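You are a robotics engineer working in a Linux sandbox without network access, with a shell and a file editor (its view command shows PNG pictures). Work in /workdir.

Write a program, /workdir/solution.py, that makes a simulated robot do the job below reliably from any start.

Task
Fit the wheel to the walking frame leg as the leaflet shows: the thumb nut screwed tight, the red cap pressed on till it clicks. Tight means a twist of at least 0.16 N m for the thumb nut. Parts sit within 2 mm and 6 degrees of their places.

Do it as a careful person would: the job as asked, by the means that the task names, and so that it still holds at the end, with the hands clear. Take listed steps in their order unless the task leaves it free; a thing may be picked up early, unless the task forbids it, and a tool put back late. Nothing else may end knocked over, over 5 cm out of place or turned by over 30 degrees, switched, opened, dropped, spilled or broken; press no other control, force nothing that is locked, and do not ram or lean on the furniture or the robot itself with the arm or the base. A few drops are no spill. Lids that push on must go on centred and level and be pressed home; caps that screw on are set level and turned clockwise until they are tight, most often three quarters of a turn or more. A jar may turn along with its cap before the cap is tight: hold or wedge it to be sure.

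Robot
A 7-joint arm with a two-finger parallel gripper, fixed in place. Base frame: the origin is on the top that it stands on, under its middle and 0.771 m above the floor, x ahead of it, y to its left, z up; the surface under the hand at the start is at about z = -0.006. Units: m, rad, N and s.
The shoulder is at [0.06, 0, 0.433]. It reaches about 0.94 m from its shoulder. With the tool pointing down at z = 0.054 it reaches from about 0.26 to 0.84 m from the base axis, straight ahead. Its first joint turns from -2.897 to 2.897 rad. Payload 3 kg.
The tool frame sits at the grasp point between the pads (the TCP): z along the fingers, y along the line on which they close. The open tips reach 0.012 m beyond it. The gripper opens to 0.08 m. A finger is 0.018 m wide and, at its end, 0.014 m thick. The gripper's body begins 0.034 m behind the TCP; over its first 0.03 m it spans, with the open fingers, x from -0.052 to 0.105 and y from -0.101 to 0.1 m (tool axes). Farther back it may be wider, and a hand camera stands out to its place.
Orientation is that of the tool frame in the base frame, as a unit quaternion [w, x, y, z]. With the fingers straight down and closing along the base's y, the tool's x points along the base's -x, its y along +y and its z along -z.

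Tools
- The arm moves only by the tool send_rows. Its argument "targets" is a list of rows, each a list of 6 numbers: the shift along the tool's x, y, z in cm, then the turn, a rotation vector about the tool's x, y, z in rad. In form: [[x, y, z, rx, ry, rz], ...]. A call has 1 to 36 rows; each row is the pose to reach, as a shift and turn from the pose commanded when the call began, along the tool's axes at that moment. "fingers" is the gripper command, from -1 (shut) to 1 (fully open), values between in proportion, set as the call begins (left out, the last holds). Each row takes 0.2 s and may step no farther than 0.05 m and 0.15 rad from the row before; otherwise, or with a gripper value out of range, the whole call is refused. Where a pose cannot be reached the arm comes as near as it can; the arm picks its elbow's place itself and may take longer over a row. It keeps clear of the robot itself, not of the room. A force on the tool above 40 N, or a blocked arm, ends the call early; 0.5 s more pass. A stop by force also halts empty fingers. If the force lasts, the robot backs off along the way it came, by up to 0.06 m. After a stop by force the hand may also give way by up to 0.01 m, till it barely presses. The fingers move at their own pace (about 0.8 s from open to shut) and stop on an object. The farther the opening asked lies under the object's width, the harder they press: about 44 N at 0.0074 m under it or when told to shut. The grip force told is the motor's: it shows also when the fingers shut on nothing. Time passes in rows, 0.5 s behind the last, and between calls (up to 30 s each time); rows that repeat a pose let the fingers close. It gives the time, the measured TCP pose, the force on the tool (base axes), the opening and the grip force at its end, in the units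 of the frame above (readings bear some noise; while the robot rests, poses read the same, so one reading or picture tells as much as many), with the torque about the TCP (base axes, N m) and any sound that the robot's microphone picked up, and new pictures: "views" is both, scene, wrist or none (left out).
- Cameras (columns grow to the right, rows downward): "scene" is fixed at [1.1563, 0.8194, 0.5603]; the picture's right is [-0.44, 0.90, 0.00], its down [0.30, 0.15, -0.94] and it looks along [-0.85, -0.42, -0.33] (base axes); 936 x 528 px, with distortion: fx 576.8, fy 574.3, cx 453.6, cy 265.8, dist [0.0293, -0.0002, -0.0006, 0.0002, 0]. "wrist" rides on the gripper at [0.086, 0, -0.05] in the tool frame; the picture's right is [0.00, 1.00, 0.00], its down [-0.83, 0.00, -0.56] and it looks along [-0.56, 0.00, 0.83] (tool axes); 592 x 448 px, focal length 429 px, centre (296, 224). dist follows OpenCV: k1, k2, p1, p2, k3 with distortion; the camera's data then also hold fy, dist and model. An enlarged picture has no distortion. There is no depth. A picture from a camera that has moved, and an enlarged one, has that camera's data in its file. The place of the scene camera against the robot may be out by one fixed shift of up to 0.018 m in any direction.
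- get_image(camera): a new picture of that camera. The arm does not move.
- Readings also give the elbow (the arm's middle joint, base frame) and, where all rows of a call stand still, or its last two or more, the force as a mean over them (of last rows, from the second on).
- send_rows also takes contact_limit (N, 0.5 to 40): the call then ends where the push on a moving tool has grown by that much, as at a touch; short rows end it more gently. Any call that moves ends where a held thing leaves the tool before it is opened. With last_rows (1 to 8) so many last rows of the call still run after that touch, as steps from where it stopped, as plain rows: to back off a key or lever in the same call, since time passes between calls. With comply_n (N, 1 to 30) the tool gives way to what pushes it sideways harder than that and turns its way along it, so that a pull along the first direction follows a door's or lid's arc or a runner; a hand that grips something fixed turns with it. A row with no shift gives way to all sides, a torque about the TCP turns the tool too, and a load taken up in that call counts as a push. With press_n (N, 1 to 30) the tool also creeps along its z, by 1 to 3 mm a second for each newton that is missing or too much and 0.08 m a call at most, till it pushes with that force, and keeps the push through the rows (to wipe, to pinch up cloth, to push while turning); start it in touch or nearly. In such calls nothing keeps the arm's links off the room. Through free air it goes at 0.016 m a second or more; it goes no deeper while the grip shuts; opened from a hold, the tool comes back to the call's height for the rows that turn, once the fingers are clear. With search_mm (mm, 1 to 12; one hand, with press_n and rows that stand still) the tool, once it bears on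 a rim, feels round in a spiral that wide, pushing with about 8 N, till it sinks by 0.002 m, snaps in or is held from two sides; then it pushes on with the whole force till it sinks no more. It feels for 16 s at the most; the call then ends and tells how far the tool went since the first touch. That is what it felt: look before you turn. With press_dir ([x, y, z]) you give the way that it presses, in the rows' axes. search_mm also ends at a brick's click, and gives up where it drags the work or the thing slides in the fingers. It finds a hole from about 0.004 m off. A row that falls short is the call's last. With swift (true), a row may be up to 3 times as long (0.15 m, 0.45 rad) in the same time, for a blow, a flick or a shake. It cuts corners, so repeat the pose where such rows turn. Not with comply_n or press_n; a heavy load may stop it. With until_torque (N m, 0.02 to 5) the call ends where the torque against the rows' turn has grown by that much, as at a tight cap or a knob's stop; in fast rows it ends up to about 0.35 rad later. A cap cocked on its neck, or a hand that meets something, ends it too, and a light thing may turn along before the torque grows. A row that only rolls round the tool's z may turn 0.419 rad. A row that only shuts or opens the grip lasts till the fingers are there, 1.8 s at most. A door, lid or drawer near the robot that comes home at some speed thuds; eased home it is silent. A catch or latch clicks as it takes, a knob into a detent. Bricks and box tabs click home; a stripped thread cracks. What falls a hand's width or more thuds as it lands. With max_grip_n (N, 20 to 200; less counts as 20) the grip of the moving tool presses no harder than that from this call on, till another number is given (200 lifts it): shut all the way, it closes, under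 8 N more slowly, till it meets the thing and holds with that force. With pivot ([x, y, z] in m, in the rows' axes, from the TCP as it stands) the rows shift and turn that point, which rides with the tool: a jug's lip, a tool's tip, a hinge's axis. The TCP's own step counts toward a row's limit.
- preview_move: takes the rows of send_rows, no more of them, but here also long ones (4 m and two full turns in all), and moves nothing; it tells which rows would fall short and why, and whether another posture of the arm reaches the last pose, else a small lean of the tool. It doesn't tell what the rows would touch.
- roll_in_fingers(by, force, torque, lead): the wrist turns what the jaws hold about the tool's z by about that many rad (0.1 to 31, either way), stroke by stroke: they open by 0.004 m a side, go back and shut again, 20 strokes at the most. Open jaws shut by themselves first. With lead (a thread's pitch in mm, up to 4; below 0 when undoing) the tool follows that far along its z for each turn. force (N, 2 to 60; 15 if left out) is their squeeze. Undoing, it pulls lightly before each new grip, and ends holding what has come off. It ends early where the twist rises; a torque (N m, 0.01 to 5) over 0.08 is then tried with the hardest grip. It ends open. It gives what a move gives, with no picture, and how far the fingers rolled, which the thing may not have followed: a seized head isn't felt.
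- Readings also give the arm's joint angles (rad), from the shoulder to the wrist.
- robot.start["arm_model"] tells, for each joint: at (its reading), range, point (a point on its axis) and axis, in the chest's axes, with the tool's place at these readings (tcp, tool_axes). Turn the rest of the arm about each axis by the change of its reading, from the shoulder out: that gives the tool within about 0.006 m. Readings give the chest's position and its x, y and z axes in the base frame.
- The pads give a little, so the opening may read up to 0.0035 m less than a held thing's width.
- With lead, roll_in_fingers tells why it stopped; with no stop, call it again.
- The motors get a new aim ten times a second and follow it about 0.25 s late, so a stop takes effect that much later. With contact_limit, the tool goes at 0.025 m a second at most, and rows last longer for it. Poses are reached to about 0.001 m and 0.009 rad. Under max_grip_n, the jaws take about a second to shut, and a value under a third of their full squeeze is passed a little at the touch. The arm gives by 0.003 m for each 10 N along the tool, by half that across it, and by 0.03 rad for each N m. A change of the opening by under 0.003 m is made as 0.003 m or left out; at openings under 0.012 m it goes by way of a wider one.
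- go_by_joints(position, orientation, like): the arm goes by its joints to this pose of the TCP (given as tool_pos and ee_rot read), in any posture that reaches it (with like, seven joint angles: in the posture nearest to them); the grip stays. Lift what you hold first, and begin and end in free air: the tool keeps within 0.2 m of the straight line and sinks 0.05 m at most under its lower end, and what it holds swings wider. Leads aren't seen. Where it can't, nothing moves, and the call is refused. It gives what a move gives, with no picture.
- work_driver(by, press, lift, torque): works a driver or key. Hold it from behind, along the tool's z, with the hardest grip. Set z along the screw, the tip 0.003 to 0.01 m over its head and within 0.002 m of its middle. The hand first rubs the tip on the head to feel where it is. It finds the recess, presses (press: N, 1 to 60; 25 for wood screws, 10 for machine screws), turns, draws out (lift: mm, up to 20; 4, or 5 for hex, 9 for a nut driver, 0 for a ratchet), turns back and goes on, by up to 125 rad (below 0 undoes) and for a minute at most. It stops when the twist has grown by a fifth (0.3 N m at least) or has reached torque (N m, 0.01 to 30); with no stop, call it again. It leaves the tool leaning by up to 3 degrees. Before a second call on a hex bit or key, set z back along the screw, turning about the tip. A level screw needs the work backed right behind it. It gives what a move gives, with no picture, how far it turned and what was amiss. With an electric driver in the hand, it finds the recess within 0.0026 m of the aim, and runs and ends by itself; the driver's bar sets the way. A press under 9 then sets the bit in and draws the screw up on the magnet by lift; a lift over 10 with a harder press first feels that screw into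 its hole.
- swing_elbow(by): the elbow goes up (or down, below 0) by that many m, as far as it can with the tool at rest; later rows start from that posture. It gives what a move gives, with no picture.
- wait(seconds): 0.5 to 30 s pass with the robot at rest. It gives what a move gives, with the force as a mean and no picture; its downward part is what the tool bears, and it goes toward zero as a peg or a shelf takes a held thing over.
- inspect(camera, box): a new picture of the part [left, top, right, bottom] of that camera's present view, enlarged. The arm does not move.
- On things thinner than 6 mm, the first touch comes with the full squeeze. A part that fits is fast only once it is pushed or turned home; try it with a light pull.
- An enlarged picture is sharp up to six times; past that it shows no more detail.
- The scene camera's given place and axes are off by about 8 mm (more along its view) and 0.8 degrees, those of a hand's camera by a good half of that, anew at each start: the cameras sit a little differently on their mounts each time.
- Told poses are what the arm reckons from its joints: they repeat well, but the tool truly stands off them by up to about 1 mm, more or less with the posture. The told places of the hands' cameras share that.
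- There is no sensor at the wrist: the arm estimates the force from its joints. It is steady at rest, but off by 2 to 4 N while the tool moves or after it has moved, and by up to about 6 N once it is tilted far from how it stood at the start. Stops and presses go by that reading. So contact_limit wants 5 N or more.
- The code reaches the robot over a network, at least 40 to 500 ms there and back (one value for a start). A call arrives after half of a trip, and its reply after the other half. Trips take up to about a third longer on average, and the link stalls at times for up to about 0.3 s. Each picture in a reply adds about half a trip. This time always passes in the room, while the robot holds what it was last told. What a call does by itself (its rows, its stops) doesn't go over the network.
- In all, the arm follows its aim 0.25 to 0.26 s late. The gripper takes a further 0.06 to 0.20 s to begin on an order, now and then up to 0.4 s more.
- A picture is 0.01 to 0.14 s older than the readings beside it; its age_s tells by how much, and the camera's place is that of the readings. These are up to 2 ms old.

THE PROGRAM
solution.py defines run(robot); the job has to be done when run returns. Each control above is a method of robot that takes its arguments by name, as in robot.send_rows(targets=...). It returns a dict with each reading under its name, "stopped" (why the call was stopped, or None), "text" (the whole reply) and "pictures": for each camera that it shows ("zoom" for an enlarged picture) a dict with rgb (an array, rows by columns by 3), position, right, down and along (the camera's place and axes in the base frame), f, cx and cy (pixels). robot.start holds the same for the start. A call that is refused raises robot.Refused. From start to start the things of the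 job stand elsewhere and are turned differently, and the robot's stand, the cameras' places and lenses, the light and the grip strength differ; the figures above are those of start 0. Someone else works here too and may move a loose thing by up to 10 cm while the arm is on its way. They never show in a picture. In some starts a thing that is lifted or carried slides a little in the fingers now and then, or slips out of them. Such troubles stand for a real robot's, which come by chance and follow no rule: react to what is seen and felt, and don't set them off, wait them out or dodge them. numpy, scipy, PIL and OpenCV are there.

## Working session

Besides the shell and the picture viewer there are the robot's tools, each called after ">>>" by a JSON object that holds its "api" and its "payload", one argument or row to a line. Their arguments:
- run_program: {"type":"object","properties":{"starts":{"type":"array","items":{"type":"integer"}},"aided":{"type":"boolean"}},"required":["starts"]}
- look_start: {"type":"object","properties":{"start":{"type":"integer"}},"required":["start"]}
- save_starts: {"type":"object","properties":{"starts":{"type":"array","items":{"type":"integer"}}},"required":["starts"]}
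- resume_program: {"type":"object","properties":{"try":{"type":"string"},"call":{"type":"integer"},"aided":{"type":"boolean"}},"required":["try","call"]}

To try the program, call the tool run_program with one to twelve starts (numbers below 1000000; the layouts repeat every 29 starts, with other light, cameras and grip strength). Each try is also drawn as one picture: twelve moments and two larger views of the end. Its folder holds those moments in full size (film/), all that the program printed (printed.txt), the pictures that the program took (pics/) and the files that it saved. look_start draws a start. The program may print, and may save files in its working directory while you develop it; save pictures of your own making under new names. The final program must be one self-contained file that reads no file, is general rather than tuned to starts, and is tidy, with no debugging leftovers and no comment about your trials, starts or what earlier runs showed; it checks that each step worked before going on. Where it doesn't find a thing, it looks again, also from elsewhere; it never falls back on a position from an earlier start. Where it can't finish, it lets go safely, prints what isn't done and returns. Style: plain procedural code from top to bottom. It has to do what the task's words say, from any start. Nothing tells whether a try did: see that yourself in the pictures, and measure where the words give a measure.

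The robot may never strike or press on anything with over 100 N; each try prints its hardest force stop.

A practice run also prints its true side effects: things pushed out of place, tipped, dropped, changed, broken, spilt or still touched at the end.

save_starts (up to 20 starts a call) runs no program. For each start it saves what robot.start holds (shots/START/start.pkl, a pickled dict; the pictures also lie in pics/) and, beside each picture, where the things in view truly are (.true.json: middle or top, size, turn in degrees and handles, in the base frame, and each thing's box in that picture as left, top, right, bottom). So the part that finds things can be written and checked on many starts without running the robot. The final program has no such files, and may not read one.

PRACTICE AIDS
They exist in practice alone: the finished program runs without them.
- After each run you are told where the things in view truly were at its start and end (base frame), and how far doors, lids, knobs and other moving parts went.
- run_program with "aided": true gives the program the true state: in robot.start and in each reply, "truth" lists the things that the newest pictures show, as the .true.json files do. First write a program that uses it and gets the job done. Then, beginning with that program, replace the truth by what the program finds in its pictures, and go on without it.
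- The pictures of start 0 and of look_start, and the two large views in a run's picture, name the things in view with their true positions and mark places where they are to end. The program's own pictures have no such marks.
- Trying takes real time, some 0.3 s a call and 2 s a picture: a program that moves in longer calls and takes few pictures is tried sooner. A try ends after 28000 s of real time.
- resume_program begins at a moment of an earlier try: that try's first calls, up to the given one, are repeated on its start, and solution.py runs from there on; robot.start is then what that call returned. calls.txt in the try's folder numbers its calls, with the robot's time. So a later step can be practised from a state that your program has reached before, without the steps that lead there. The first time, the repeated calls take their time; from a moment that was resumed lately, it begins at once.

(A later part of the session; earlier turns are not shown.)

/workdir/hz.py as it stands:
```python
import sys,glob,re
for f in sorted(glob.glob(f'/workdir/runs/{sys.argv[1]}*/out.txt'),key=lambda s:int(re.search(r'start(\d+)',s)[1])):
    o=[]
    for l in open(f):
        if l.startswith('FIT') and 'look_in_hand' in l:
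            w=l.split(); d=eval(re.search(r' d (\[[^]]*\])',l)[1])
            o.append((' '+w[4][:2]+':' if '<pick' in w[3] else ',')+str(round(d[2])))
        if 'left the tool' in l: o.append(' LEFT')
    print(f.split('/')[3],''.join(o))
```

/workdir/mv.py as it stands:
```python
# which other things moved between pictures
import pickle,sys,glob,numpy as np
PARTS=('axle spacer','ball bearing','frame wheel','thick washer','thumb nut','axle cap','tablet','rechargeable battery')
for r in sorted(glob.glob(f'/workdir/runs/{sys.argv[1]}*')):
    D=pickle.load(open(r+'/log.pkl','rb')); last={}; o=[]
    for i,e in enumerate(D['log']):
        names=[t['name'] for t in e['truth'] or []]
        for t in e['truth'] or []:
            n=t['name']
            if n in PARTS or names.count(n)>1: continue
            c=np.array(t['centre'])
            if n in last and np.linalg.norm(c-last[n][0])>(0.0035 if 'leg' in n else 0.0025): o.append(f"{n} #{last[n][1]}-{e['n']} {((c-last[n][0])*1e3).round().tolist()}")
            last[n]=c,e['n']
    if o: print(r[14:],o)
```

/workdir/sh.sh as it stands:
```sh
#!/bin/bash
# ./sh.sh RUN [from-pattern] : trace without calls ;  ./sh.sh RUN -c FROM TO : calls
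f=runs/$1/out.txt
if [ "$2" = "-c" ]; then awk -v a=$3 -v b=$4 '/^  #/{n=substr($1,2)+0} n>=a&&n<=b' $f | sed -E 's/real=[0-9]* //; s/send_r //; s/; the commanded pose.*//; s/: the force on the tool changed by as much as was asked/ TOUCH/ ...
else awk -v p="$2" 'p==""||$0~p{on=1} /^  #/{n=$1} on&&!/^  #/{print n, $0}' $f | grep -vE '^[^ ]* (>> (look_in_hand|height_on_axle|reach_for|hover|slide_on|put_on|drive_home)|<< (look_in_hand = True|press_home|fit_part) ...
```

>>> {"api": "run_program", "payload": {
  "starts": [12,18,31,32,33,34,35,36],
  "aided": true
}}

```text
start 12: the program ran to its end; ended at 732 s after 434 calls; force stops 0; side effects: none; picture: runs/019_start12/film.png
truly, at the start (base frame, m): walking frame leg middle [0.15, 0.343, 0.05], turned 54.0 degrees; axle spacer middle [0.111, 0.475, -0.004], turned 53.0 degrees; ball bearing middle [0.237, 0.238, -0.002], turned -63.0 degrees; frame wheel middle [0.4, 0.602, 0.012], turned -114.0 degrees; ball bearing middle [0.17, 0.204, -0.002], turned 54.0 degrees; thick washer middle [0.37, 0.47, 0.004], turned 54.0 degrees; thumb nut middle [0.328, 0.493, 0.002], turned -49.0 degrees; axle cap middle [0.233, 0.554, 0.002], turned -113.0 degrees; crusher lever middle [0.093, 0.584, 0.134], turned to 80.0 degrees (shut 0.0, open 80.0); wheel jig middle [0.257, 0.431, 0.004], turned 54.0 degrees
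truly, at the end (base frame, m): walking frame leg middle [0.148, 0.34, 0.05], turned 54.0 degrees; frame wheel middle [0.228, 0.449, 0.055], turned -114.0 degrees; ball bearing middle [0.228, 0.448, 0.071], turned 62.0 degrees; thumb nut middle [0.228, 0.449, 0.087], turned -170.0 degrees; axle cap middle [0.228, 0.449, 0.104], turned -113.0 degrees; crusher lever middle [0.093, 0.584, 0.134], turned to 80.0 degrees (shut 0.0, open 80.0); wheel jig middle [0.257, 0.431, 0.004], turned 54.0 degrees; tablet crusher middle [0.136, 0.643, 0.023], turned 144.0 degrees; right hearing aid middle [-0.018, 0.55, -0.001], turned 54.0 degrees; hearing aid dish middle [-0.032, 0.531, -0.003], turned 54.0 degrees; left hearing aid middle [-0.045, 0.512, -0.001], turned 54.0 degrees; tablet middle [0.304, 0.737, -0.003], turned 144.0 degrees; tablet middle [0.272, 0.761, -0.003], turned 144.0 degrees; comb middle [-0.07, 0.36, -0.007], turned 52.0 degrees; sunday lid middle [0.169, 0.787, 0.014], turned to -0.0 degrees (shut 0.0, open 115.0); rechargeable battery middle [-0.04, 0.672, 0.015], turned 144.0 degrees
truly, parts that move: crusher lever turns from 0 (shut) to 80 (open) degrees: 80 at the start, 80 to 80 on the way, 80 at the end; top hearing drawer slides from 0 (shut) to 380 (open) mm: 54.3 at the start, 54.3 to 54.3 on the way, 54.3 at the end; top tablet drawer slides from 0 (shut) to 380 (open) mm: 0 at the start, 0 to 0 on the way, 0 at the end; sunday lid turns from 0 (shut) to 115 (open) degrees: -0 at the start, -0 to -0 on the way, -0 at the end
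Done: the wheel is fitted, the nut is tight and the cap has clicked on.

start 18: the program ran to its end; ended at 613 s after 360 calls; force stops 0; side effects: none; picture: runs/019_start18/film.png
truly, at the start (base frame, m): walking frame leg middle [0.012, 0.394, 0.05], turned 81.0 degrees; axle spacer middle [0.16, 0.485, 0.0], turned 159.0 degrees; ball bearing middle [0.165, 0.391, -0.004], turned -42.0 degrees; frame wheel middle [0.129, 0.768, 0.012], turned 33.0 degrees; ball bearing middle [0.155, 0.344, -0.003], turned 79.0 degrees; thick washer middle [0.15, 0.61, 0.004], turned 81.0 degrees; thumb nut middle [0.021, 0.583, 0.002], turned 88.0 degrees; axle cap middle [0.096, 0.577, 0.002], turned -54.0 degrees; wheel jig middle [0.067, 0.523, 0.004], turned 81.0 degrees; crusher lever middle [-0.149, 0.583, 0.134], turned to 80.0 degrees (shut 0.0, open 80.0)
truly, at the end (base frame, m): walking frame leg middle [0.012, 0.395, 0.05], turned 81.0 degrees; frame wheel middle [0.033, 0.529, 0.055], turned 33.0 degrees; ball bearing middle [0.033, 0.529, 0.071], turned -146.0 degrees; thumb nut middle [0.033, 0.529, 0.088], turned -159.0 degrees; axle cap middle [0.033, 0.529, 0.105], turned -53.0 degrees; crusher lever middle [-0.149, 0.583, 0.134], turned to 80.0 degrees (shut 0.0, open 80.0); wheel jig middle [0.067, 0.523, 0.004], turned 81.0 degrees; tablet crusher middle [-0.138, 0.656, 0.023], turned 171.0 degrees; right hearing aid middle [-0.232, 0.502, -0.001], turned 81.0 degrees; hearing aid dish middle [-0.236, 0.478, -0.003], turned 81.0 degrees; left hearing aid middle [-0.239, 0.456, -0.001], turned 81.0 degrees; tablet middle [-0.032, 0.816, -0.003], turned 171.0 degrees; comb middle [-0.191, 0.31, -0.007], turned 79.0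 degrees; tablet middle [-0.071, 0.822, -0.003], turned 171.0 degrees; sunday lid middle [-0.175, 0.799, 0.014], turned to -0.0 degrees (shut 0.0, open 115.0); rechargeable battery middle [-0.308, 0.601, 0.015], turned 171.0 degrees
truly, parts that move: crusher lever turns from 0 (shut) to 80 (open) degrees: 80 at the start, 80 to 80 on the way, 80 at the end; top hearing drawer slides from 0 (shut) to 380 (open) mm: 0 at the start, 0 to 0 on the way, 0 at the end; top tablet drawer slides from 0 (shut) to 380 (open) mm: 66.4 at the start, 66.4 to 66.4 on the way, 66.4 at the end; saturday lid turns from 0 (shut) to 115 (open) degrees: -0 at the start, -0 to -0 on the way, -0 at the end; friday lid turns from 0 (shut) to 115 (open) degrees: -0 at the start, -0 to -0 on the way, -0 at the end; thursday lid turns from 0 (shut) to 115 (open) degrees: -0 at the start, -0 to -0 on the way, -0 at the end; wednesday lid turns from 0 (shut) to 115 (open) degrees: -0 at the start, -0 to -0 on the way, -0 at the end; tuesday lid turns from 0 (shut) to 115 (open) degrees: -0 at the start, -0 to -0 on the way, -0 at the end
Done: the wheel is fitted, the nut is tight and the cap has clicked on.

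start 31: the program ran to its end; ended at 514 s after 303 calls; force stops 0; side effects: none; picture: runs/019_start31/film.png
truly, at the start (base frame, m): walking frame leg middle [0.03, 0.406, 0.05], turned 75.0 degrees; axle spacer middle [0.154, 0.519, 0.001], turned -173.0 degrees; ball bearing middle [0.116, 0.35, -0.001], turned 75.0 degrees; frame wheel middle [0.219, 0.793, 0.013], turned -23.0 degrees; ball bearing middle [0.154, 0.327, -0.001], turned 108.0 degrees; thick washer middle [0.187, 0.603, 0.005], turned 75.0 degrees; thumb nut middle [0.145, 0.68, 0.003], turned 6.0 degrees; axle cap middle [0.047, 0.718, 0.002], turned -152.0 degrees; crusher lever middle [-0.112, 0.608, 0.135], turned to 80.0 degrees (shut 0.0, open 80.0); left hearing aid middle [-0.215, 0.49, 0.0], turned 75.0 degrees; hearing aid dish middle [-0.209, 0.512, -0.002], turned 75.0 degrees; comb middle [-0.181, 0.34, -0.006], turned 73.0 degrees; wheel jig middle [0.096, 0.526, 0.005], turned 75.0 degrees; toothbrush middle [-0.261, 0.349, 0.0], turned 79.0 degrees; tablet crusher middle [-0.094, 0.679, 0.024], turned 165.0 degrees; rechargeable battery middle [-0.269, 0.641, 0.016], turned 165.0 degrees
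truly, at the end (base frame, m): walking frame leg middle [0.03, 0.404, 0.05], turned 75.0 degrees; frame wheel middle [0.064, 0.533, 0.055], turned -23.0 degrees; ball bearing middle [0.063, 0.533, 0.071], turned 107.0 degrees; thumb nut middle [0.063, 0.533, 0.087], turned -30.0 degrees; axle cap middle [0.063, 0.533, 0.104], turned -151.0 degrees; crusher lever middle [-0.112, 0.608, 0.135], turned to 80.0 degrees (shut 0.0, open 80.0); wheel jig middle [0.096, 0.526, 0.005], turned 75.0 degrees; tablet crusher middle [-0.094, 0.679, 0.024], turned 165.0 degrees; right hearing aid middle [-0.203, 0.535, 0.0], turned 75.0 degrees; hearing aid dish middle [-0.209, 0.512, -0.002], turned 75.0 degrees; left hearing aid middle [-0.215, 0.49, 0.0], turned 75.0 degrees; tablet middle [0.028, 0.828, -0.002], turned 165.0 degrees; tablet middle [-0.011, 0.838, -0.002], turned 165.0 degrees; comb middle [-0.181, 0.34, -0.006], turned 73.0 degrees; sunday lid middle [-0.116, 0.825, 0.015], turned to -0.0 degrees (shut 0.0, open 115.0); rechargeable battery middle [-0.269, 0.641, 0.016], turned 165.0 degrees
truly, parts that move: crusher lever turns from 0 (shut) to 80 (open) degrees: 80 at the start, 80 to 80 on the way, 80 at the end; top hearing drawer slides from 0 (shut) to 380 (open) mm: 0 at the start, 0 to 0 on the way, 0 at the end; top tablet drawer slides from 0 (shut) to 380 (open) mm: 0 at the start, 0 to 0 on the way, 0 at the end; sunday lid turns from 0 (shut) to 115 (open) degrees: -0 at the start, -0 to -0 on the way, -0 at the end
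Done: the wheel is fitted, the nut is tight and the cap has clicked on.

start 32: the program ran to its end; ended at 605 s after 373 calls; force stops 0; side effects: none; picture: runs/019_start32/film.png
truly, at the start (base frame, m): walking frame leg middle [0.152, 0.355, 0.049], turned 56.0 degrees; axle spacer middle [0.294, 0.341, 0.002], turned -9.0 degrees; ball bearing middle [0.228, 0.202, -0.004], turned -25.0 degrees; frame wheel middle [0.452, 0.609, 0.013], turned -22.0 degrees; ball bearing middle [0.246, 0.246, 0.0], turned 123.0 degrees; thick washer middle [0.357, 0.485, 0.006], turned 56.0 degrees; thumb nut middle [0.279, 0.523, 0.004], turned -112.0 degrees; axle cap middle [0.289, 0.451, 0.004], turned 174.0 degrees; crusher lever middle [0.081, 0.589, 0.137], turned to 80.0 degrees (shut 0.0, open 80.0); tablet crusher middle [0.121, 0.65, 0.026], turned 146.0 degrees; hearing aid dish middle [-0.042, 0.531, 0.0], turned 56.0 degrees; rechargeable battery middle [-0.056, 0.672, 0.018], turned 146.0 degrees; hearing aid dryer start button middle [-0.132, 0.679, 0.051], slid to -0.0 (shut 0.0, open 0.003); rechargeable battery middle [-0.04, 0.697, 0.018], turned 146.0 degrees; wheel leaflet middle [-0.347, 0.581, 0.473], turned 56.0 degrees; hearing aid dryer lid middle [-0.2, 0.684, 0.054], turned to -0.0 degrees (shut 0.0, open 105.0)
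truly, at the end (base frame, m): walking frame leg middle [0.149, 0.35, 0.049], turned 56.0 degrees; frame wheel middle [0.221, 0.457, 0.054], turned -23.0 degrees; thumb nut middle [0.221, 0.457, 0.085], turned 60.0 degrees; axle cap middle [0.221, 0.457, 0.101], turned 174.0 degrees; crusher lever middle [0.081, 0.589, 0.137], turned to 80.0 degrees (shut 0.0, open 80.0); wheel jig middle [0.251, 0.444, 0.006], turned 56.0 degrees; tablet crusher middle [0.121, 0.65, 0.026], turned 146.0 degrees; hearing aid dish middle [-0.042, 0.531, 0.0], turned 56.0 degrees; tablet middle [0.285, 0.751, -0.001], turned 146.0 degrees; tablet middle [0.252, 0.773, -0.001], turned 146.0 degrees; comb middle [-0.073, 0.359, -0.005], turned 54.0 degrees; sunday lid middle [0.148, 0.796, 0.016], turned to -0.0 degrees (shut 0.0, open 115.0); rechargeable battery middle [-0.056, 0.672, 0.018], turned 146.0 degrees; tablet middle [0.31, 0.789, -0.001], turned 146.0 degrees; rechargeable battery middle [-0.04, 0.697, 0.018], turned 146.0 degrees; tablet counting tray middle [0.293, 0.8, -0.002], turned 56.0 degrees
truly, parts that move: crusher lever turns from 0 (shut) to 80 (open) degrees: 80 at the start, 80 to 80 on the way, 80 at the end; hearing aid dryer start button slides from 0 (shut) to 3 (open) mm: -0 at the start, -0 to -0 on the way, -0 at the end; hearing aid dryer lid turns from 0 (shut) to 105 (open) degrees: -0 at the start, -0 to -0 on the way, -0 at the end; sunday lid turns from 0 (shut) to 115 (open) degrees: -0 at the start, -0 to -0 on the way, -0 at the end; top hearing drawer slides from 0 (shut) to 380 (open) mm: 0 at the start, 0 to 0 on the way, 0 at the end; top tablet drawer slides from 0 (shut) to 380 (open) mm: 0 at the start, 0 to 0 on the way, 0 at the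 end
Done: the wheel is fitted, the nut is tight and the cap has clicked on.

start 33: the program ran to its end; ended at 679 s after 364 calls; force stops 0; side effects: none; picture: runs/019_start33/film.png
truly, at the start (base frame, m): walking frame leg middle [0.364, 0.019, 0.051], turned -11.0 degrees; axle spacer middle [0.514, 0.056, 0.001], turned 113.0 degrees; ball bearing middle [0.301, -0.107, -0.001], turned 158.0 degrees; frame wheel middle [0.724, -0.063, 0.013], turned -11.0 degrees; ball bearing middle [0.309, 0.122, -0.005], turned -98.0 degrees; thick washer middle [0.576, -0.126, 0.005], turned -11.0 degrees; thumb nut middle [0.667, -0.152, 0.003], turned 143.0 degrees; axle cap middle [0.621, -0.061, 0.002], turned 7.0 degrees; crusher lever middle [0.558, 0.173, 0.135], turned to 80.0 degrees (shut 0.0, open 80.0); wheel jig middle [0.491, -0.04, 0.005], turned -11.0 degrees; tablet crusher middle [0.63, 0.16, 0.024], turned 79.0 degrees; hearing aid dish middle [0.456, 0.264, -0.002], turned -11.0 degrees; left hearing aid middle [0.434, 0.268, 0.0], turned -11.0 degrees
truly, at the end (base frame, m): walking frame leg middle [0.363, 0.019, 0.051], turned -11.0 degrees; frame wheel middle [0.497, -0.006, 0.056], turned -11.0 degrees; ball bearing middle [0.496, -0.006, 0.072], turned -84.0 degrees; thumb nut middle [0.496, -0.006, 0.089], turned 71.0 degrees; axle cap middle [0.496, -0.006, 0.106], turned 8.0 degrees; crusher lever middle [0.558, 0.173, 0.135], turned to 80.0 degrees (shut 0.0, open 80.0); wheel jig middle [0.491, -0.04, 0.005], turned -11.0 degrees; tablet crusher middle [0.63, 0.16, 0.024], turned 79.0 degrees; right hearing aid middle [0.479, 0.259, 0.0], turned -11.0 degrees; hearing aid dish middle [0.456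, 0.264, -0.002], turned -11.0 degrees; left hearing aid middle [0.434, 0.268, 0.0], turned -11.0 degrees; tablet middle [0.788, 0.049, -0.002], turned 79.0 degrees; comb middle [0.286, 0.224, -0.006], turned 167.0 degrees; tablet middle [0.795, 0.089, -0.002], turned 79.0 degrees; sunday lid middle [0.775, 0.193, 0.014], turned to -0.0 degrees (shut 0.0, open 115.0); rechargeable battery middle [0.581, 0.332, 0.016], turned 79.0 degrees
truly, parts that move: crusher lever turns from 0 (shut) to 80 (open) degrees: 80 at the start, 80 to 80 on the way, 80 at the end; sunday lid turns from 0 (shut) to 115 (open) degrees: -0 at the start, -0 to -0 on the way, -0 at the end; top hearing drawer slides from 0 (shut) to 380 (open) mm: 0 at the start, 0 to 0 on the way, 0 at the end; top tablet drawer slides from 0 (shut) to 380 (open) mm: 61.4 at the start, 61.4 to 61.4 on the way, 61.4 at the end; saturday lid turns from 0 (shut) to 115 (open) degrees: -0 at the start, -0 to -0 on the way, -0 at the end; friday lid turns from 0 (shut) to 115 (open) degrees: -0 at the start, -0 to -0 on the way, -0 at the end; thursday lid turns from 0 (shut) to 115 (open) degrees: -0 at the start, -0 to -0 on the way, -0 at the end; wednesday lid turns from 0 (shut) to 115 (open) degrees: -0 at the start, -0 to -0 on the way, -0 at the end
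Done: the wheel is fitted, the nut is tight and the cap has clicked on.

start 34: the program ran to its end; ended at 602 s after 350 calls; force stops 0; side effects: none; picture: runs/019_start34/film.png
truly, at the start (base frame, m): walking frame leg middle [0.121, -0.385, 0.052], turned -82.0 degrees; axle spacer middle [0.005, -0.504, 0.002], turned -80.0 degrees; ball bearing middle [0.017, -0.399, 0.0], turned 108.0 degrees; frame wheel middle [0.096, -0.768, 0.014], turned -96.0 degrees; ball bearing middle [0.011, -0.299, 0.0], turned -82.0 degrees; thick washer middle [0.05, -0.629, 0.006], turned -82.0 degrees; thumb nut middle [0.005, -0.567, 0.004], turned 156.0 degrees; axle cap middle [0.142, -0.592, 0.004], turned 26.0 degrees
truly, at the end (base frame, m): walking frame leg middle [0.12, -0.378, 0.052], turned -83.0 degrees; frame wheel middle [0.138, -0.511, 0.057], turned -95.0 degrees; ball bearing middle [0.137, -0.511, 0.072], turned -75.0 degrees; thumb nut middle [0.137, -0.511, 0.089], turned 20.0 degrees; axle cap middle [0.137, -0.511, 0.105], turned 26.0 degrees; crusher lever middle [0.328, -0.52, 0.136], turned to 80.0 degrees (shut 0.0, open 80.0); wheel jig middle [0.105, -0.523, 0.006], turned -82.0 degrees; tablet crusher middle [0.338, -0.592, 0.025], turned 8.0 degrees; hearing aid dish middle [0.382, -0.395, -0.001], turned -82.0 degrees; left hearing aid middle [0.379, -0.372, 0.001], turned -82.0 degrees; tablet middle [0.282, -0.776, -0.001], turned 8.0 degrees; comb middle [0.292, -0.245, -0.005], turned -84.0 degrees; tablet middle [0.322, -0.771, -0.001], turned 8.0 degrees; sunday lid middle [0.414, -0.719, 0.016], turned to -0.0 degrees (shut 0.0, open 115.0); rechargeable battery middle [0.486, -0.492, 0.017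], turned 8.0 degrees; rechargeable battery middle [0.49, -0.522, 0.017], turned 8.0 degrees
truly, parts that move: crusher lever turns from 0 (shut) to 80 (open) degrees: 80 at the start, 80 to 80 on the way, 80 at the end; sunday lid turns from 0 (shut) to 115 (open) degrees: -0 at the start, -0 to -0 on the way, -0 at the end; top hearing drawer slides from 0 (shut) to 380 (open) mm: 0 at the start, 0 to 0 on the way, 0 at the end; top tablet drawer slides from 0 (shut) to 380 (open) mm: 0 at the start, 0 to 0 on the way, 0 at the end
Done: the wheel is fitted, the nut is tight and the cap has clicked on.

start 35: the program ran to its end; ended at 749 s after 440 calls; force stops 1, the hardest at 42 N; side effects: none; picture: runs/019_start35/film.png
truly, at the start (base frame, m): walking frame leg middle [0.29, 0.121, 0.051], turned 13.0 degrees; axle spacer middle [0.384, 0.054, 0.003], turned -106.0 degrees; ball bearing middle [0.291, -0.035, -0.002], turned -9.0 degrees; frame wheel middle [0.712, 0.14, 0.014], turned -22.0 degrees; ball bearing middle [0.34, -0.015, 0.0], turned -57.0 degrees; thick washer middle [0.53, 0.076, 0.007], turned 13.0 degrees; thumb nut middle [0.567, 0.251, 0.005], turned -1.0 degrees; axle cap middle [0.583, 0.185, 0.005], turned 112.0 degrees
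truly, at the end (base frame, m): walking frame leg middle [0.286, 0.12, 0.051], turned 14.0 degrees; frame wheel middle [0.412, 0.15, 0.056], turned -135.0 degrees; thumb nut middle [0.411, 0.15, 0.087], turned -51.0 degrees; axle cap middle [0.411, 0.15, 0.103], turned 113.0 degrees; crusher lever middle [0.397, 0.341, 0.138], turned to 80.0 degrees (shut 0.0, open 80.0); wheel jig middle [0.423, 0.119, 0.007], turned 13.0 degrees; tablet crusher middle [0.469, 0.358, 0.027], turned 103.0 degrees; hearing aid dish middle [0.268, 0.382, 0.001], turned 13.0 degrees; left hearing aid middle [0.246, 0.376, 0.003], turned 13.0 degrees; tablet middle [0.658, 0.321, 0.0], turned 103.0 degrees; tablet middle [0.648, 0.359, 0.0], turned 103.0 degrees; comb middle [0.128, 0.276, -0.004], turned 11.0 degrees; sunday lid middle [0.587, 0.446, 0.017], turned to -0.0 degrees (shut 0.0, open 115.0); rechargeable battery middle [0.354, 0.495, 0.019], turned 103.0 degrees; rechargeable battery middle [0.383, 0.502, 0.019], turned 103.0 degrees; tablet middle [0.701, 0.331, 0.0], turned 103.0 degrees
truly, parts that move: crusher lever turns from 0 (shut) to 80 (open) degrees: 80 at the start, 80 to 80 on the way, 80 at the end; top hearing drawer slides from 0 (shut) to 380 (open) mm: 0 at the start, 0 to 0 on the way, 0 at the end; top tablet drawer slides from 0 (shut) to 380 (open) mm: 0 at the start, 0 to 0 on the way, 0 at the end; sunday lid turns from 0 (shut) to 115 (open) degrees: -0 at the start, -0 to -0 on the way, -0 at the end
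Done: the wheel is fitted, the nut is tight and the cap has clicked on.

start 36: the program ran to its end; ended at 618 s after 338 calls; force stops 0; side effects: none; picture: runs/019_start36/film.png
truly, at the start (base frame, m): walking frame leg middle [0.214, 0.242, 0.049], turned 35.0 degrees; axle spacer middle [0.328, 0.251, 0.0], turned -39.0 degrees; ball bearing middle [0.255, 0.125, -0.002], turned 140.0 degrees; frame wheel middle [0.584, 0.473, 0.012], turned 154.0 degrees; ball bearing middle [0.281, 0.093, -0.006], turned -153.0 degrees; thick washer middle [0.462, 0.293, 0.004], turned 35.0 degrees; thumb nut middle [0.412, 0.315, 0.002], turned 36.0 degrees; axle cap middle [0.521, 0.289, 0.001], turned 82.0 degrees; wheel jig middle [0.343, 0.292, 0.004], turned 35.0 degrees
truly, at the end (base frame, m): walking frame leg middle [0.213, 0.242, 0.049], turned 36.0 degrees; frame wheel middle [0.322, 0.32, 0.054], turned 154.0 degrees; ball bearing middle [0.322, 0.32, 0.07], turned -151.0 degrees; thick washer middle [0.322, 0.319, 0.076], turned 35.0 degrees; thumb nut middle [0.322, 0.32, 0.087], turned -57.0 degrees; axle cap middle [0.322, 0.32, 0.103], turned 98.0 degrees; crusher lever middle [0.235, 0.488, 0.134], turned to 80.0 degrees (shut 0.0, open 80.0); wheel jig middle [0.343, 0.292, 0.004], turned 35.0 degrees; tablet crusher middle [0.295, 0.531, 0.023], turned 125.0 degrees; hearing aid dish middle [0.1, 0.478, -0.003], turned 35.0 degrees; left hearing aid middle [0.081, 0.465, -0.001], turned 35.0 degrees; tablet middle [0.484, 0.567, -0.003], turned 125.0 degrees; tablet middle [0.461, 0.6, -0.003], turned 125.0 degrees; comb middle [0.01, 0.328, -0.007], turned 33.0 degrees; sunday lid middle [0.372, 0.658, 0.014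], turned to -0.0 degrees (shut 0.0, open 115.0); tablet middle [0.521, 0.594, -0.003], turned 125.0 degrees
truly, parts that move: crusher lever turns from 0 (shut) to 80 (open) degrees: 80 at the start, 80 to 80 on the way, 80 at the end; top hearing drawer slides from 0 (shut) to 380 (open) mm: 46.6 at the start, 46.6 to 46.6 on the way, 46.6 at the end; top tablet drawer slides from 0 (shut) to 380 (open) mm: 0 at the start, 0 to 0 on the way, 0 at the end; sunday lid turns from 0 (shut) to 115 (open) degrees: -0 at the start, -0 to -0 on the way, -0 at the end
Done: the wheel is fitted, the nut is tight and the cap has clicked on.
```

```bash
cd /workdir && python3 sm.py 019; python3 mv.py 019; python3 hz.py 019; cp -r src /tmp/src_019
```

```text
12: see_a | spa#51 h-2.0 | bea#80 low(26 fit_lying@reac bearing 0.06) lost #92pick=F h27.5 press h0.1 | whe#150 put_d #190 LEFT lost #195pick=F h0.0 | bea#229 #253pick=F #264 LEFT lost #271pick=F h8.3 press h-0.1 | was#327 h-0.4 | nut#350 put_d h8.4 screw h0.5 | cap#403 #426 SNAP h0.3
18: see_a | spa#52 h0.6 | bea#73 put_d h26.9 press h0.3 | whe#143 put_d put_d h-0.3 | bea#206 put_d touch h7.1 press h0.1 | was#273 h-0.1 | nut#294 h8.3 screw h0.0 | cap#330 #352 SNAP h0.4
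31: see_a | spa#51 h0.4 | bea#75 h25.1 press h-0.2 | whe#129 h0.0 | bea#165 h7.7 press h0.2 | was#214 h0.4 | nut#233 h9.5 screw h0.2 | cap#272 #295 SNAP h0.5
32: see_a | spa#52 h0.6 | bea#73 put_d touch h29.2 press h0.4 | whe#149 put_d h-0.5 | bea#206 h10.8 press h-0.1 | was#258 h-0.9 | nut#279 put_d #300 LEFT lost #305pick=F h9.0 screw h0.1 | cap#345 #365 SNAP h0.1
33: see_a see_a | spa#84 h-1.6 | bea#109 h39.7 press h32.9 press h0.6 | whe#183 h0.4 | bea#217 h13.0 press h0.6 | was#267 h0.4 | nut#294 h10.1 screw h0.8 | cap#337 #356 SNAP h0.8
34: see_a | spa#52 h0.4 | bea#74 h32.8 press h0.1 | whe#130 put_d put_d h-0.3 | bea#199 h12.3 press h0.1 | was#251 h-0.2 | nut#271 #292hover=F h9.7 screw h0.1 | cap#325 #342 SNAP h0.5
35: see_a | spa#53 low(19 fit_lying@reac spacer 0.05) lost #64pick=F low(27 height_on spacer 0.55) h-1.8 | bea#89 put_d h24.9 press h0.2 | whe#157 #180 LEFT #180hover=F lost #184put_on_axle=F #209 LEFT #209hover=F lost #215put_on_axle=F h0.3 | bea#279 #285 FSTOP touch touch touch put_d #294 THUD #294 LEFT lost h6.9 press h0.5 | was#351 h0.2 | nut#374 h10.6 screw h0.3 | cap#415 #432 SNAP h0.9
36: see_a | spa#52 h-1.5 | bea#79 h25.6 press h0.2 | whe#134 h-0.3 | bea#170 put_d h6.8 press h0.4 | was#232 h-0.3 | nut#254 put_d h11.1 screw h0.2 | cap#305 #330 SNAP h0.2
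019_start12 ['walking frame leg #133-149 [-2.0, -3.0, 0.0]']
019_start34 ['walking frame leg #309-324 [-1.0, 5.0, 0.0]']
019_start12  sp:0,0 be:0,1 ca:1,0 LEFT wh:1,0 LEFT be:0,0 wa:0,0 nu:0,0 nu:1,0 ca:0,0
019_start18  sp:0,0 be:0,0 be:0,0 nu:0,0 ca:0,-1 wh:1,-1 be:0,0 be:0,0 wa:0,0 nu:0,0 ca:0,0
019_start31  sp:0,0 be:0,0 wh:1,0 be:0,0 wa:0,0 nu:0,1 ca:0,0
019_start32  sp:0,0 be:0,0 be:0,0 ca:1,0 wh:1,0 be:0,0 wa:0,0 nu:0,0 LEFT nu:0,0 ca:1,0
019_start33  sp:0,0 be:-1,0 wh:0,0 be:0,0 wa:0,0 nu:-1,0 ca:-1,0
019_start34  sp:1,0 be:0,0 nu:-1,0 ca:1,0 wh:0,-4,0 be:0,0 wa:0,0 nu:-1,1,-1,1,0,-1,0 ca:0,0
019_start35  sp:0,0 be:0,0 be:0,0 wh:0 LEFT wh:-6 LEFT wh:0,0 be:-1 LEFT be:0,1 wa:0,-3,0 nu:0,0 ca:0,0
019_start36  sp:0,0 be:-1,0 wh:1,-1 be:0,0 be:0,0 wa:1,0 nu:0,0 nu:0,0 ca:1,0
```

```bash
cd /workdir && ./sh.sh 019_start35 -c 279 299 q | grep -v picture | cut -c1-260
```

```text
FIT pic 103 height_on_axle<drive_home<fit_part wheel sup 0.70 p [0.4143 0.1501 0.055 ] tilt 0.5 d [-0.1, 0.2, -24.2] err [0.3, 0.1, -1.0] truetilt 179 cpu 0.5
<< height_on_axle = 0.0002681
<< drive_home = True
<< fit_part = None
>> fit_part bearing -33.6 7
>> pick <bearing [ 0.2912 -0.0348 -0.002 ]> .
>> reach_for <bearing [ 0.2912 -0.0348 -0.002 ]> .
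  #280 set_jaws<reach_for<pick<fit_part t=351.3 [0.4171, 0.1569, 0.1683] F [-0.6, -0.7, 0.3] Mz -0.03 q [0.29, 0.17, 0.11, 2.74, -0.08, 0.23, -0.06] w 0.0336 {'fingers': -0.164} 
  #281 go_by_ sweep<travel<reach_for<pick t=352.9 [0.4155, 0.054, 0.1621] F [-0.1, -0.1, 0.6] Mz 0.14 q [0.67, 0.24, -0.4, 2.62, -0.36, 0.67, -0.46] w 0.0336 {} 
  #282 move<sweep<travel<reach_for t=354.1 [0.4194, -0.0258, 0.1618] F [-0.2, -0.2, 0.9] Mz 0.03 q [0.56, 0.23, -0.51, 2.66, -0.49, 0.59, -0.55] w 0.0336 {} 
  #283 move<travel<reach_for<pick t=356.0 [0.3012, -0.0165, 0.0532] F [-0.4, 0.2, 1.4] Mz -0.01 q [0.68, 0.6, -0.53, 2.84, -0.62, 0.09, -0.23] w 0.0336 {} 
FIT pic 104 fit_lying<reach_for<pick bearing sup 0.76 p [ 0.291  -0.0351 -0.0032] tilt 1.7 d [-0.1, -0.2, -1.2] err [0.0, -0.1, -1.2] truetilt 0 cpu 0.2
<< reach_for = <bearing [ 0.291  -0.0351 -0.0032]> <plan cost 4.19 p [ 0.2914 -0.0344  0.0112] yaw -120 lean 26>
  #285 move<feel<pick<fit_part t=359.6 [0.2918, -0.035, 0.0126] F [0.5, 0.3, 0.9] Mz 0.02 q [0.64, 0.81, -0.51, 2.78, -0.62, -0.06, -0.22] w 0.0336 {'lim': 7} stops so far: 1, the hardest at 42 N / stopped in row 12: the force on the tool passed its 
  #286 move<feel<pick<fit_part t=360.9 [0.2915, -0.0338, 0.0124] F [0.9, 0.6, -0.3] Mz 0.04 q [0.64, 0.81, -0.51, 2.78, -0.62, -0.06, -0.22] w 0.0336 {'lim': 7} stops so far: 1, the hardest at 42 N / stopped in row 1 TOUCH
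  #287 move<feel<pick<fit_part t=362.0 [0.2918, -0.034, 0.0124] F [-0.2, -0.5, -0.3] Mz 0.04 q [0.64, 0.81, -0.51, 2.78, -0.62, -0.06, -0.22] w 0.0336 {'lim': 7} stops so far: 1, the hardest at 42 N / stopped in row 1 TOUCH
  #288 set_jaws<pick<fit_part t=363.4 [0.2918, -0.0341, 0.0124] F [-0.2, -0.4, 0.0] Mz 0.05 q [0.64, 0.81, -0.51, 2.78, -0.62, -0.06, -0.22] w 0.0223 {'fingers': -1.0} stops so far: 1, the hardest at 42 N
  #289 move<pick<fit_part t=364.4 [0.2913, -0.0348, 0.0187] F [0.6, -0.9, -0.2] Mz -0.03 q [0.65, 0.78, -0.52, 2.79, -0.62, -0.05, -0.22] w 0.0223 {} stops so far: 1, the hardest at 42 N
  #290 move<pick<fit_part t=365.6 [0.3016, -0.0168, 0.0554] F [0.7, -0.3, -0.1] Mz 0.08 q [0.65, 0.58, -0.52, 2.84, -0.62, 0.1, -0.24] w 0.0226 {} stops so far: 1, the hardest at 42 N
>> look_in_hand
FIT pic 105 look_in_hand<pick<fit_part bearing sup 0.84 p [ 0.3001 -0.0197  0.0391] tilt 8.6 d [-0.8, -1.9, -0.7] err [0.1, -0.7, 0.1] truetilt 9 cpu 0.1
<< look_in_hand = True
   held [-4.147  -0.245  16.0527] axis [ 0.5655  0.0229 -0.8245]
<< pick = True
>> put_down
  #292 move<travel<put_down<fit_part t=367.9 [0.4183, -0.0255, 0.1626] F [-0.3, 0.8, -0.2] Mz 0.03 q [0.51, 0.22, -0.46, 2.65, -0.49, 0.61, -0.54] w 0.0223 {} stops so far: 1, the hardest at 42 N
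  #293 go_by_ sweep<travel<put_down<fit_part t=370.0 [0.5917, 0.0778, 0.1622] F [1.1, -1.2, -0.1] Mz -0.08 q [0.56, 0.66, -0.31, 1.89, -0.23, 1.09, -0.63] w 0.0223 {} stops so far: 1, the hardest at 42 N
  #294 move<travel<put_down<fit_part t=371.3 [0.5906, 0.0779, 0.0856] F [-1.3, 0.3, 0.9] Mz 0.08 q [0.52, 0.83, -0.28, 1.83, -0.22, 0.98, -0.6] w 0.0 {} heard: thud / stops so far: 1, the hardest at 42 N / stopped in row 3: the held thing left the to
>> lost .
>> search .
  #295 move<travel<go_and_see<search t=372.5 [0.5905, 0.0781, 0.1624] F [0.3, -0.6, 1.2] Mz -0.1 q [0.54, 0.65, -0.3, 1.9, -0.24, 1.09, -0.62] w 0.0 {} stops so far: 1, the hardest at 42 N
  #296 move<sweep<travel<go_and_see t=373.3 [0.5865, 0.096, 0.162] F [-0.3, -1.2, -0.2] Mz 0.0 q [0.56, 0.65, -0.28, 1.89, -0.23, 1.1, -0.6] w 0.0 {} stops so far: 1, the hardest at 42 N
  #297 go_by_ sweep<travel<go_and_see<search t=374.9 [0.6239, 0.1119, 0.2075] F [-0.8, 0.6, 1.5] Mz 0.06 q [0.21, 0.73, -0.01, 1.54, -0.01, 1.47, -0.03] w 0.0 {} stops so far: 1, the hardest at 42 N
  #298 set_jaws<search<lost<put_down t=376.7 [0.6237, 0.1111, 0.2076] F [0.6, -0.7, 1.3] Mz -0.08 q [0.21, 0.73, -0.01, 1.54, -0.01, 1.47, -0.04] w 0.08 {'fingers': 1.0} stops so far: 1, the hardest at 42 N
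```

```bash
cd /workdir && ./sh.sh 019_start12 -c 230 266 | grep -v picture | cut -c1-175
```

```text
  #230 set_jaws<reach_for<pick<fit_part t=292.2 [0.2277, 0.4514, 0.1727] F [0.0, 1.0, 0.3] Mz -0.04 w 0.0348 {'fingers': -0.139} 
  #231 go_by_ sweep<travel<reach_for<pick t=297.4 [0.2343, 0.3149, 0.1605] F [0.7, 1.7, 1.6] Mz -0.19 w 0.0348 {} 
  #232 move<travel<reach_for<pick t=299.3 [0.1819, 0.2209, 0.0514] F [-0.6, 0.2, 1.0] Mz 0.07 w 0.0348 {} 
FIT pic 74 fit_lying<reach_for<pick bearing sup 0.71 p [ 0.1693  0.2047 -0.0009] tilt 0.1 d [-2.4, 1.9, 4.9] err [-0.7, 0.7, 1.1] truetilt 0 cpu 0.2
  #234 move<travel<reach_for<pick t=305.3 [0.2341, 0.3145, 0.162] F [-1.1, -0.5, -0.4] Mz 0.02 w 0.0348 {} 
  #235 go_by_ sweep<travel<reach_for<pick t=310.8 [0.2434, 0.3102, 0.1602] F [1.1, 1.9, 3.1] Mz 0.17 w 0.0348 {} 
  #236 move<sweep<travel<reach_for t=311.7 [0.2522, 0.305, 0.1613] F [1.3, 0.5, 2.7] Mz 0.12 w 0.0348 {} 
  #237 move<travel<reach_for<pick t=313.5 [0.1954, 0.2158, 0.0486] F [0.9, 2.5, 3.5] Mz 0.28 w 0.0348 {} 
FIT pic 75 fit_lying<reach_for<pick bearing sup 0.89 p [ 0.1709  0.2047 -0.001 ] tilt 2.9 d [1.6, 0.0, -0.1] err [0.9, 0.7, 1.0] truetilt 0 cpu 0.2
  #239 move<travel<reach_for<pick t=319.1 [0.2508, 0.3045, 0.1611] F [1.8, 2.2, 3.1] Mz 0.0 w 0.0348 {} 
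  #240 move<sweep<travel<reach_for t=319.9 [0.2438, 0.3102, 0.1605] F [2.3, 2.3, 2.9] Mz 0.12 w 0.0348 {} 
  #241 go_by_ sweep<travel<reach_for<pick t=325.4 [0.2365, 0.3142, 0.1605] F [-0.8, 0.0, 1.9] Mz -0.1 w 0.0348 {} 
  #242 move<travel<reach_for<pick t=327.2 [0.1838, 0.2191, 0.0526] F [0.2, 1.2, 1.6] Mz -0.1 w 0.0348 {} 
FIT pic 76 fit_lying<reach_for<pick bearing sup 0.70 p [ 0.1693  0.2044 -0.001 ] tilt 0.0 d [-1.5, -0.3, 0.0] err [-0.7, 0.4, 1.0] truetilt 0 cpu 0.2
  #244 move<travel<reach_for<pick t=333.0 [0.2373, 0.3134, 0.1616] F [1.4, -0.9, 2.4] Mz -0.22 w 0.0348 {} 
  #245 go_by_ sweep<travel<reach_for<pick t=338.5 [0.2436, 0.3103, 0.1604] F [0.8, 0.6, 2.2] Mz -0.1 w 0.0348 {} 
  #246 move<sweep<travel<reach_for t=339.3 [0.251, 0.3055, 0.1615] F [0.9, 1.5, 2.4] Mz -0.02 w 0.0348 {} 
  #247 move<travel<reach_for<pick t=341.2 [0.194, 0.2163, 0.0483] F [0.7, 2.3, 3.5] Mz 0.13 w 0.0348 {} 
FIT pic 77 fit_lying<reach_for<pick bearing sup 0.90 p [ 0.1709  0.2048 -0.0012] tilt 1.7 d [1.5, 0.4, -0.2] err [0.9, 0.8, 0.8] truetilt 0 cpu 0.2
  #249 move<travel<reach_for<pick t=346.6 [0.2494, 0.3061, 0.1607] F [-0.8, 2.0, 3.6] Mz 0.0 w 0.0348 {} 
  #250 move<sweep<travel<reach_for t=347.6 [0.2439, 0.3101, 0.1603] F [-0.2, 1.1, 3.6] Mz 0.0 w 0.0348 {} 
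  #251 go_by_ sweep<travel<reach_for<pick t=353.0 [0.2332, 0.3152, 0.1607] F [1.6, -0.7, 1.6] Mz -0.07 w 0.0348 {} 
  #252 move<travel<reach_for<pick t=354.8 [0.1824, 0.2237, 0.0513] F [-0.6, 0.9, 1.1] Mz -0.07 w 0.0348 {} 
FIT pic 78 fit_lying<reach_for<pick bearing sup 0.70 p [ 0.1694  0.2045 -0.0009] tilt 0.0 d [-1.5, -0.3, 0.3] err [-0.6, 0.5, 1.1] truetilt 0 cpu 0.5
<< reach_for = <bearing [ 0.1694  0.2045 -0.0009]> None
<< pick = False
>> pick <bearing [ 0.1694  0.2045 -0.0009]> .
>> reach_for <bearing [ 0.1694  0.2045 -0.0009]> .
  #254 move<travel<reach_for<pick t=361.5 [0.2325, 0.3154, 0.161] F [-0.5, 0.5, 1.0] Mz -0.03 w 0.0348 {} 
  #255 go_by_ sweep<travel<reach_for<pick t=367.0 [0.2439, 0.3104, 0.161] F [0.0, 1.6, 3.8] Mz 0.28 w 0.0348 {} 
  #256 move<sweep<travel<reach_for t=367.9 [0.2614, 0.2986, 0.161] F [1.3, 2.2, 3.8] Mz 0.04 w 0.0348 {} 
  #257 move<travel<reach_for<pick t=369.7 [0.2034, 0.2128, 0.0439] F [-0.1, 0.3, 3.5] Mz 0.17 w 0.0348 {} 
FIT pic 79 fit_lying<reach_for<pick bearing sup 0.88 p [ 0.1715  0.2041 -0.0013] tilt 1.6 d [2.2, -0.4, -0.4] err [1.5, 0.1, 0.7] truetilt 0 cpu 0.2
  #259 move<reach_for<pick<fit_part t=375.2 [0.2026, 0.2186, 0.0455] F [0.4, 0.9, 2.3] Mz 0.07 w 0.0348 {} 
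FIT pic 80 fit_lying<reach_for<pick bearing sup 0.89 p [ 0.1713  0.2044 -0.0014] tilt 1.6 d [-0.2, 0.3, -0.1] err [1.3, 0.4, 0.6] truetilt 0 cpu 0.2
<< reach_for = <bearing [ 0.1713  0.2044 -0.0014]> <plan cost 13.88 p [0.1751 0.2062 0.0115] yaw -156 lean 41>
  #261 move<feel<pick<fit_part t=378.7 [0.1752, 0.2067, 0.0115] F [0.3, 3.0, 3.1] Mz 0.29 w 0.0348 {'lim': 7} 
  #262 set_jaws<pick<fit_part t=379.9 [0.1752, 0.2067, 0.0116] F [0.3, 3.2, 3.3] Mz 0.33 w 0.024 {'fingers': -1.0} 
  #263 move<pick<fit_part t=380.9 [0.1747, 0.2059, 0.0173] F [1.0, 2.9, 2.1] Mz 0.15 w 0.024 {} 
  #264 move<pick<fit_part t=382.2 [0.2028, 0.218, 0.0491] F [0.0, 0.7, 2.4] Mz -0.02 w 0.0 {} stopped in row 3: the held thing left the tool
>> lost .
>> search .
  #265 move<travel<go_and_see<search t=383.8 [0.2572, 0.3012, 0.1615] F [0.9, 0.3, 2.4] Mz -0.14 w 0.0 {} 
  #266 move<sweep<travel<go_and_see t=384.6 [0.2433, 0.3109, 0.1601] F [0.5, -1.7, 2.5] Mz -0.08 w 0.0 {} 
```

```bash
cd /workdir && ./sh.sh 019_start32 -c 283 304 | grep -v picture | cut -c1-175; ./sh.sh 019_start34 -c 279 296 | grep -E "FIT|held" | cut -c1-175
```

```text
FIT pic 72 fit_lying<reach_for<pick nut sup 0.72 p [0.2797 0.5228 0.0039] tilt 0.2 d [-0.4, -0.3, -0.3] err [0.7, -0.2, -0.1] truetilt 0 cpu 0.4
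<< reach_for = <nut [0.2797 0.5228 0.0039]> <plan cost 0.66 p [0.2799 0.5235 0.0149] yaw -105 lean 26>
  #284 move<feel<pick<fit_part t=334.5 [0.2799, 0.5237, 0.0148] F [-0.5, -1.1, 0.1] Mz 0.11 w 0.041 {'lim': 7} 
  #285 set_jaws<pick<fit_part t=335.7 [0.2798, 0.5238, 0.0149] F [-0.6, -1.1, 0.2] Mz 0.11 w 0.0307 {'fingers': -1.0} 
  #286 move<pick<fit_part t=336.6 [0.2804, 0.523, 0.0205] F [-1.4, -2.5, -0.1] Mz 0.19 w 0.0307 {} 
  #287 move<pick<fit_part t=337.8 [0.2844, 0.5428, 0.0591] F [-1.1, -2.1, -2.4] Mz 0.24 w 0.0307 {} 
>> look_in_hand
FIT pic 73 look_in_hand<pick<fit_part nut sup 0.76 p [0.2844 0.5425 0.0478] tilt 0.7 d [0.1, 0.7, -0.4] err [0.4, 0.5, -0.2] truetilt 0 cpu 0.1
<< look_in_hand = True
   held [-4.622  -0.0492 10.3679] axis [ 0.4423  0.0013 -0.8969]
<< pick = True
>> put_down
  #289 move<travel<put_down<fit_part t=339.1 [0.3114, 0.5812, 0.0557] F [-1.2, -2.4, -0.1] Mz -0.02 w 0.0307 {} 
>> look_in_hand
FIT pic 74 look_in_hand<put_down<fit_part nut sup 0.77 p [0.3111 0.5802 0.0442] tilt 0.2 d [-0.2, -0.6, -0.1] err [0.1, 0.2, -0.8] truetilt 1 cpu 0.1
<< look_in_hand = True
   held [-4.1502 -0.008  10.7518] axis [ 0.4399  0.0022 -0.898 ]
  #291 move<feel<put_down<fit_part t=341.7 [0.3106, 0.582, 0.0197] F [-0.1, -1.4, -0.4] Mz 0.13 w 0.0307 {'lim': 5} 
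  #292 move<put_down<fit_part t=343.4 [0.3107, 0.5821, 0.0152] F [1.3, -0.2, -0.1] Mz 0.03 w 0.0307 {'lim': 5} 
  #293 set_jaws<put_down<fit_part t=344.6 [0.3109, 0.5821, 0.015] F [1.3, -0.1, 0.1] Mz 0.03 w 0.0406 {'fingers': 0.022} 
  #294 move<put_down<fit_part t=345.7 [0.3112, 0.5822, 0.0597] F [-0.8, -1.9, -1.4] Mz 0.11 w 0.0406 {} 
<< put_down = None
>> pick <nut [0.3108 0.5811 0.0044]> .
>> reach_for <nut [0.3108 0.5811 0.0044]> .
  #295 move<travel<reach_for<pick t=348.0 [0.3109, 0.5815, 0.0579] F [-1.4, -0.8, 0.9] Mz 0.11 w 0.0406 {} 
FIT pic 75 fit_lying<reach_for<pick nut sup 0.82 p [0.3118 0.5815 0.0034] tilt 0.6 d [1.0, 0.4, -1.0] err [0.8, 0.5, -0.6] truetilt 0 cpu 0.4
<< reach_for = <nut [0.3118 0.5815 0.0034]> <plan cost 0.03 p [0.3118 0.5815 0.0115] yaw -75 lean 0>
  #297 move<feel<pick<fit_part t=351.4 [0.3113, 0.5811, 0.0109] F [0.4, 0.8, 0.4] Mz 0.18 w 0.0406 {'lim': 7} 
  #298 set_jaws<pick<fit_part t=353.0 [0.3113, 0.581, 0.0109] F [0.5, 0.7, 0.4] Mz 0.2 w 0.031 {'fingers': -1.0} 
  #299 move<pick<fit_part t=354.1 [0.3118, 0.5811, 0.0178] F [-1.1, -1.2, -0.6] Mz 0.1 w 0.031 {} 
  #300 move<pick<fit_part t=355.4 [0.311, 0.5819, 0.0598] F [0.3, 0.0, -1.5] Mz 0.15 w 0.0 {} stopped in row 3: the held thing left the tool
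>> lost .
>> search .
  #301 move<travel<go_and_see<search t=356.8 [0.3112, 0.5812, 0.1614] F [0.0, -0.1, -1.1] Mz 0.13 w 0.0 {} 
  #302 go_by_ sweep<travel<go_and_see<search t=358.6 [0.3161, 0.5896, 0.2098] F [-0.2, -2.6, -1.0] Mz 0.0 w 0.0 {} 
  #303 set_jaws<search<lost<pick t=360.3 [0.3161, 0.5896, 0.2098] F [-0.2, -2.5, -1.0] Mz -0.02 w 0.0797 {'fingers': 1.0} 
FIT pic 74 look_in_hand<pick<fit_part nut sup 0.77 p [ 0.0104 -0.4415  0.0517] tilt 2.4 d [-0.7, -0.3, -0.7] err [-1.6, -0.5, -1.3] truetilt 0 cpu 0.1
   held [-0.9786  0.2084  9.0122] axis [-0.0373  0.0037 -0.9993]
FIT pic 75 fit_axle<look_at_axle<hover axle sup 0.86 p [ 0.1386 -0.5163  0.1066] tilt 0.1 d [-0.0, 0.3, 0.0] err [-1.0, 0.4, -0.4] truetilt 0 cpu 0.0
FIT pic 76 look_in_hand<hover<put_on_axle nut sup 0.69 p [ 0.1391 -0.5153  0.1202] tilt 3.4 d [0.8, 0.5, 1.0] err [-0.9, -0.3, -0.8] truetilt 3 cpu 0.4
   held [-0.1022  0.1478  7.9982] axis [ 0.0187 -0.0022 -0.9998]
FIT pic 77 look_in_hand<hover<put_on_axle nut sup 0.70 p [ 0.1383 -0.516   0.1179] tilt 3.5 d [-0.5, -0.0, -0.7] err [-0.7, -0.0, -1.1] truetilt 1 cpu 0.1
   held [-0.6099 -0.0783  8.7305] axis [-0.0407  0.0045 -0.9992]
FIT pic 78 look_in_hand<hover<put_on_axle nut sup 0.71 p [ 0.1388 -0.5166  0.1209] tilt 3.1 d [0.8, 0.2, 0.8] err [-0.2, -0.6, -0.1] truetilt 2 cpu 0.2
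   held [0.1324 0.1368 7.8914] axis [ 0.0176 -0.0031 -0.9998]
FIT pic 79 look_in_hand<hover<put_on_axle nut sup 0.69 p [ 0.1385 -0.516   0.1193] tilt 0.2 d [-0.4, -0.2, -0.0] err [-0.5, -0.0, -0.7] truetilt 0 cpu 0.4
   held [-0.3211  0.063   7.8922] axis [ 0.013  -0.0062 -0.9999]
FIT pic 80 fit_axle<look_at_axle<hover axle sup 0.77 p [ 0.1387 -0.5166  0.1066] tilt 0.1 d [0.1, -0.3, 0.0] err [-0.9, 0.1, -0.4] truetilt 0 cpu 0.0
FIT pic 81 look_in_hand<hover<put_on_axle nut sup 0.70 p [ 0.1392 -0.5175  0.1189] tilt 3.2 d [0.2, -0.2, -0.8] err [-0.8, -0.5, -1.1] truetilt 1 cpu 0.1
   held [-0.3722  0.3801  8.6518] axis [-0.0395  0.0112 -0.9992]
```

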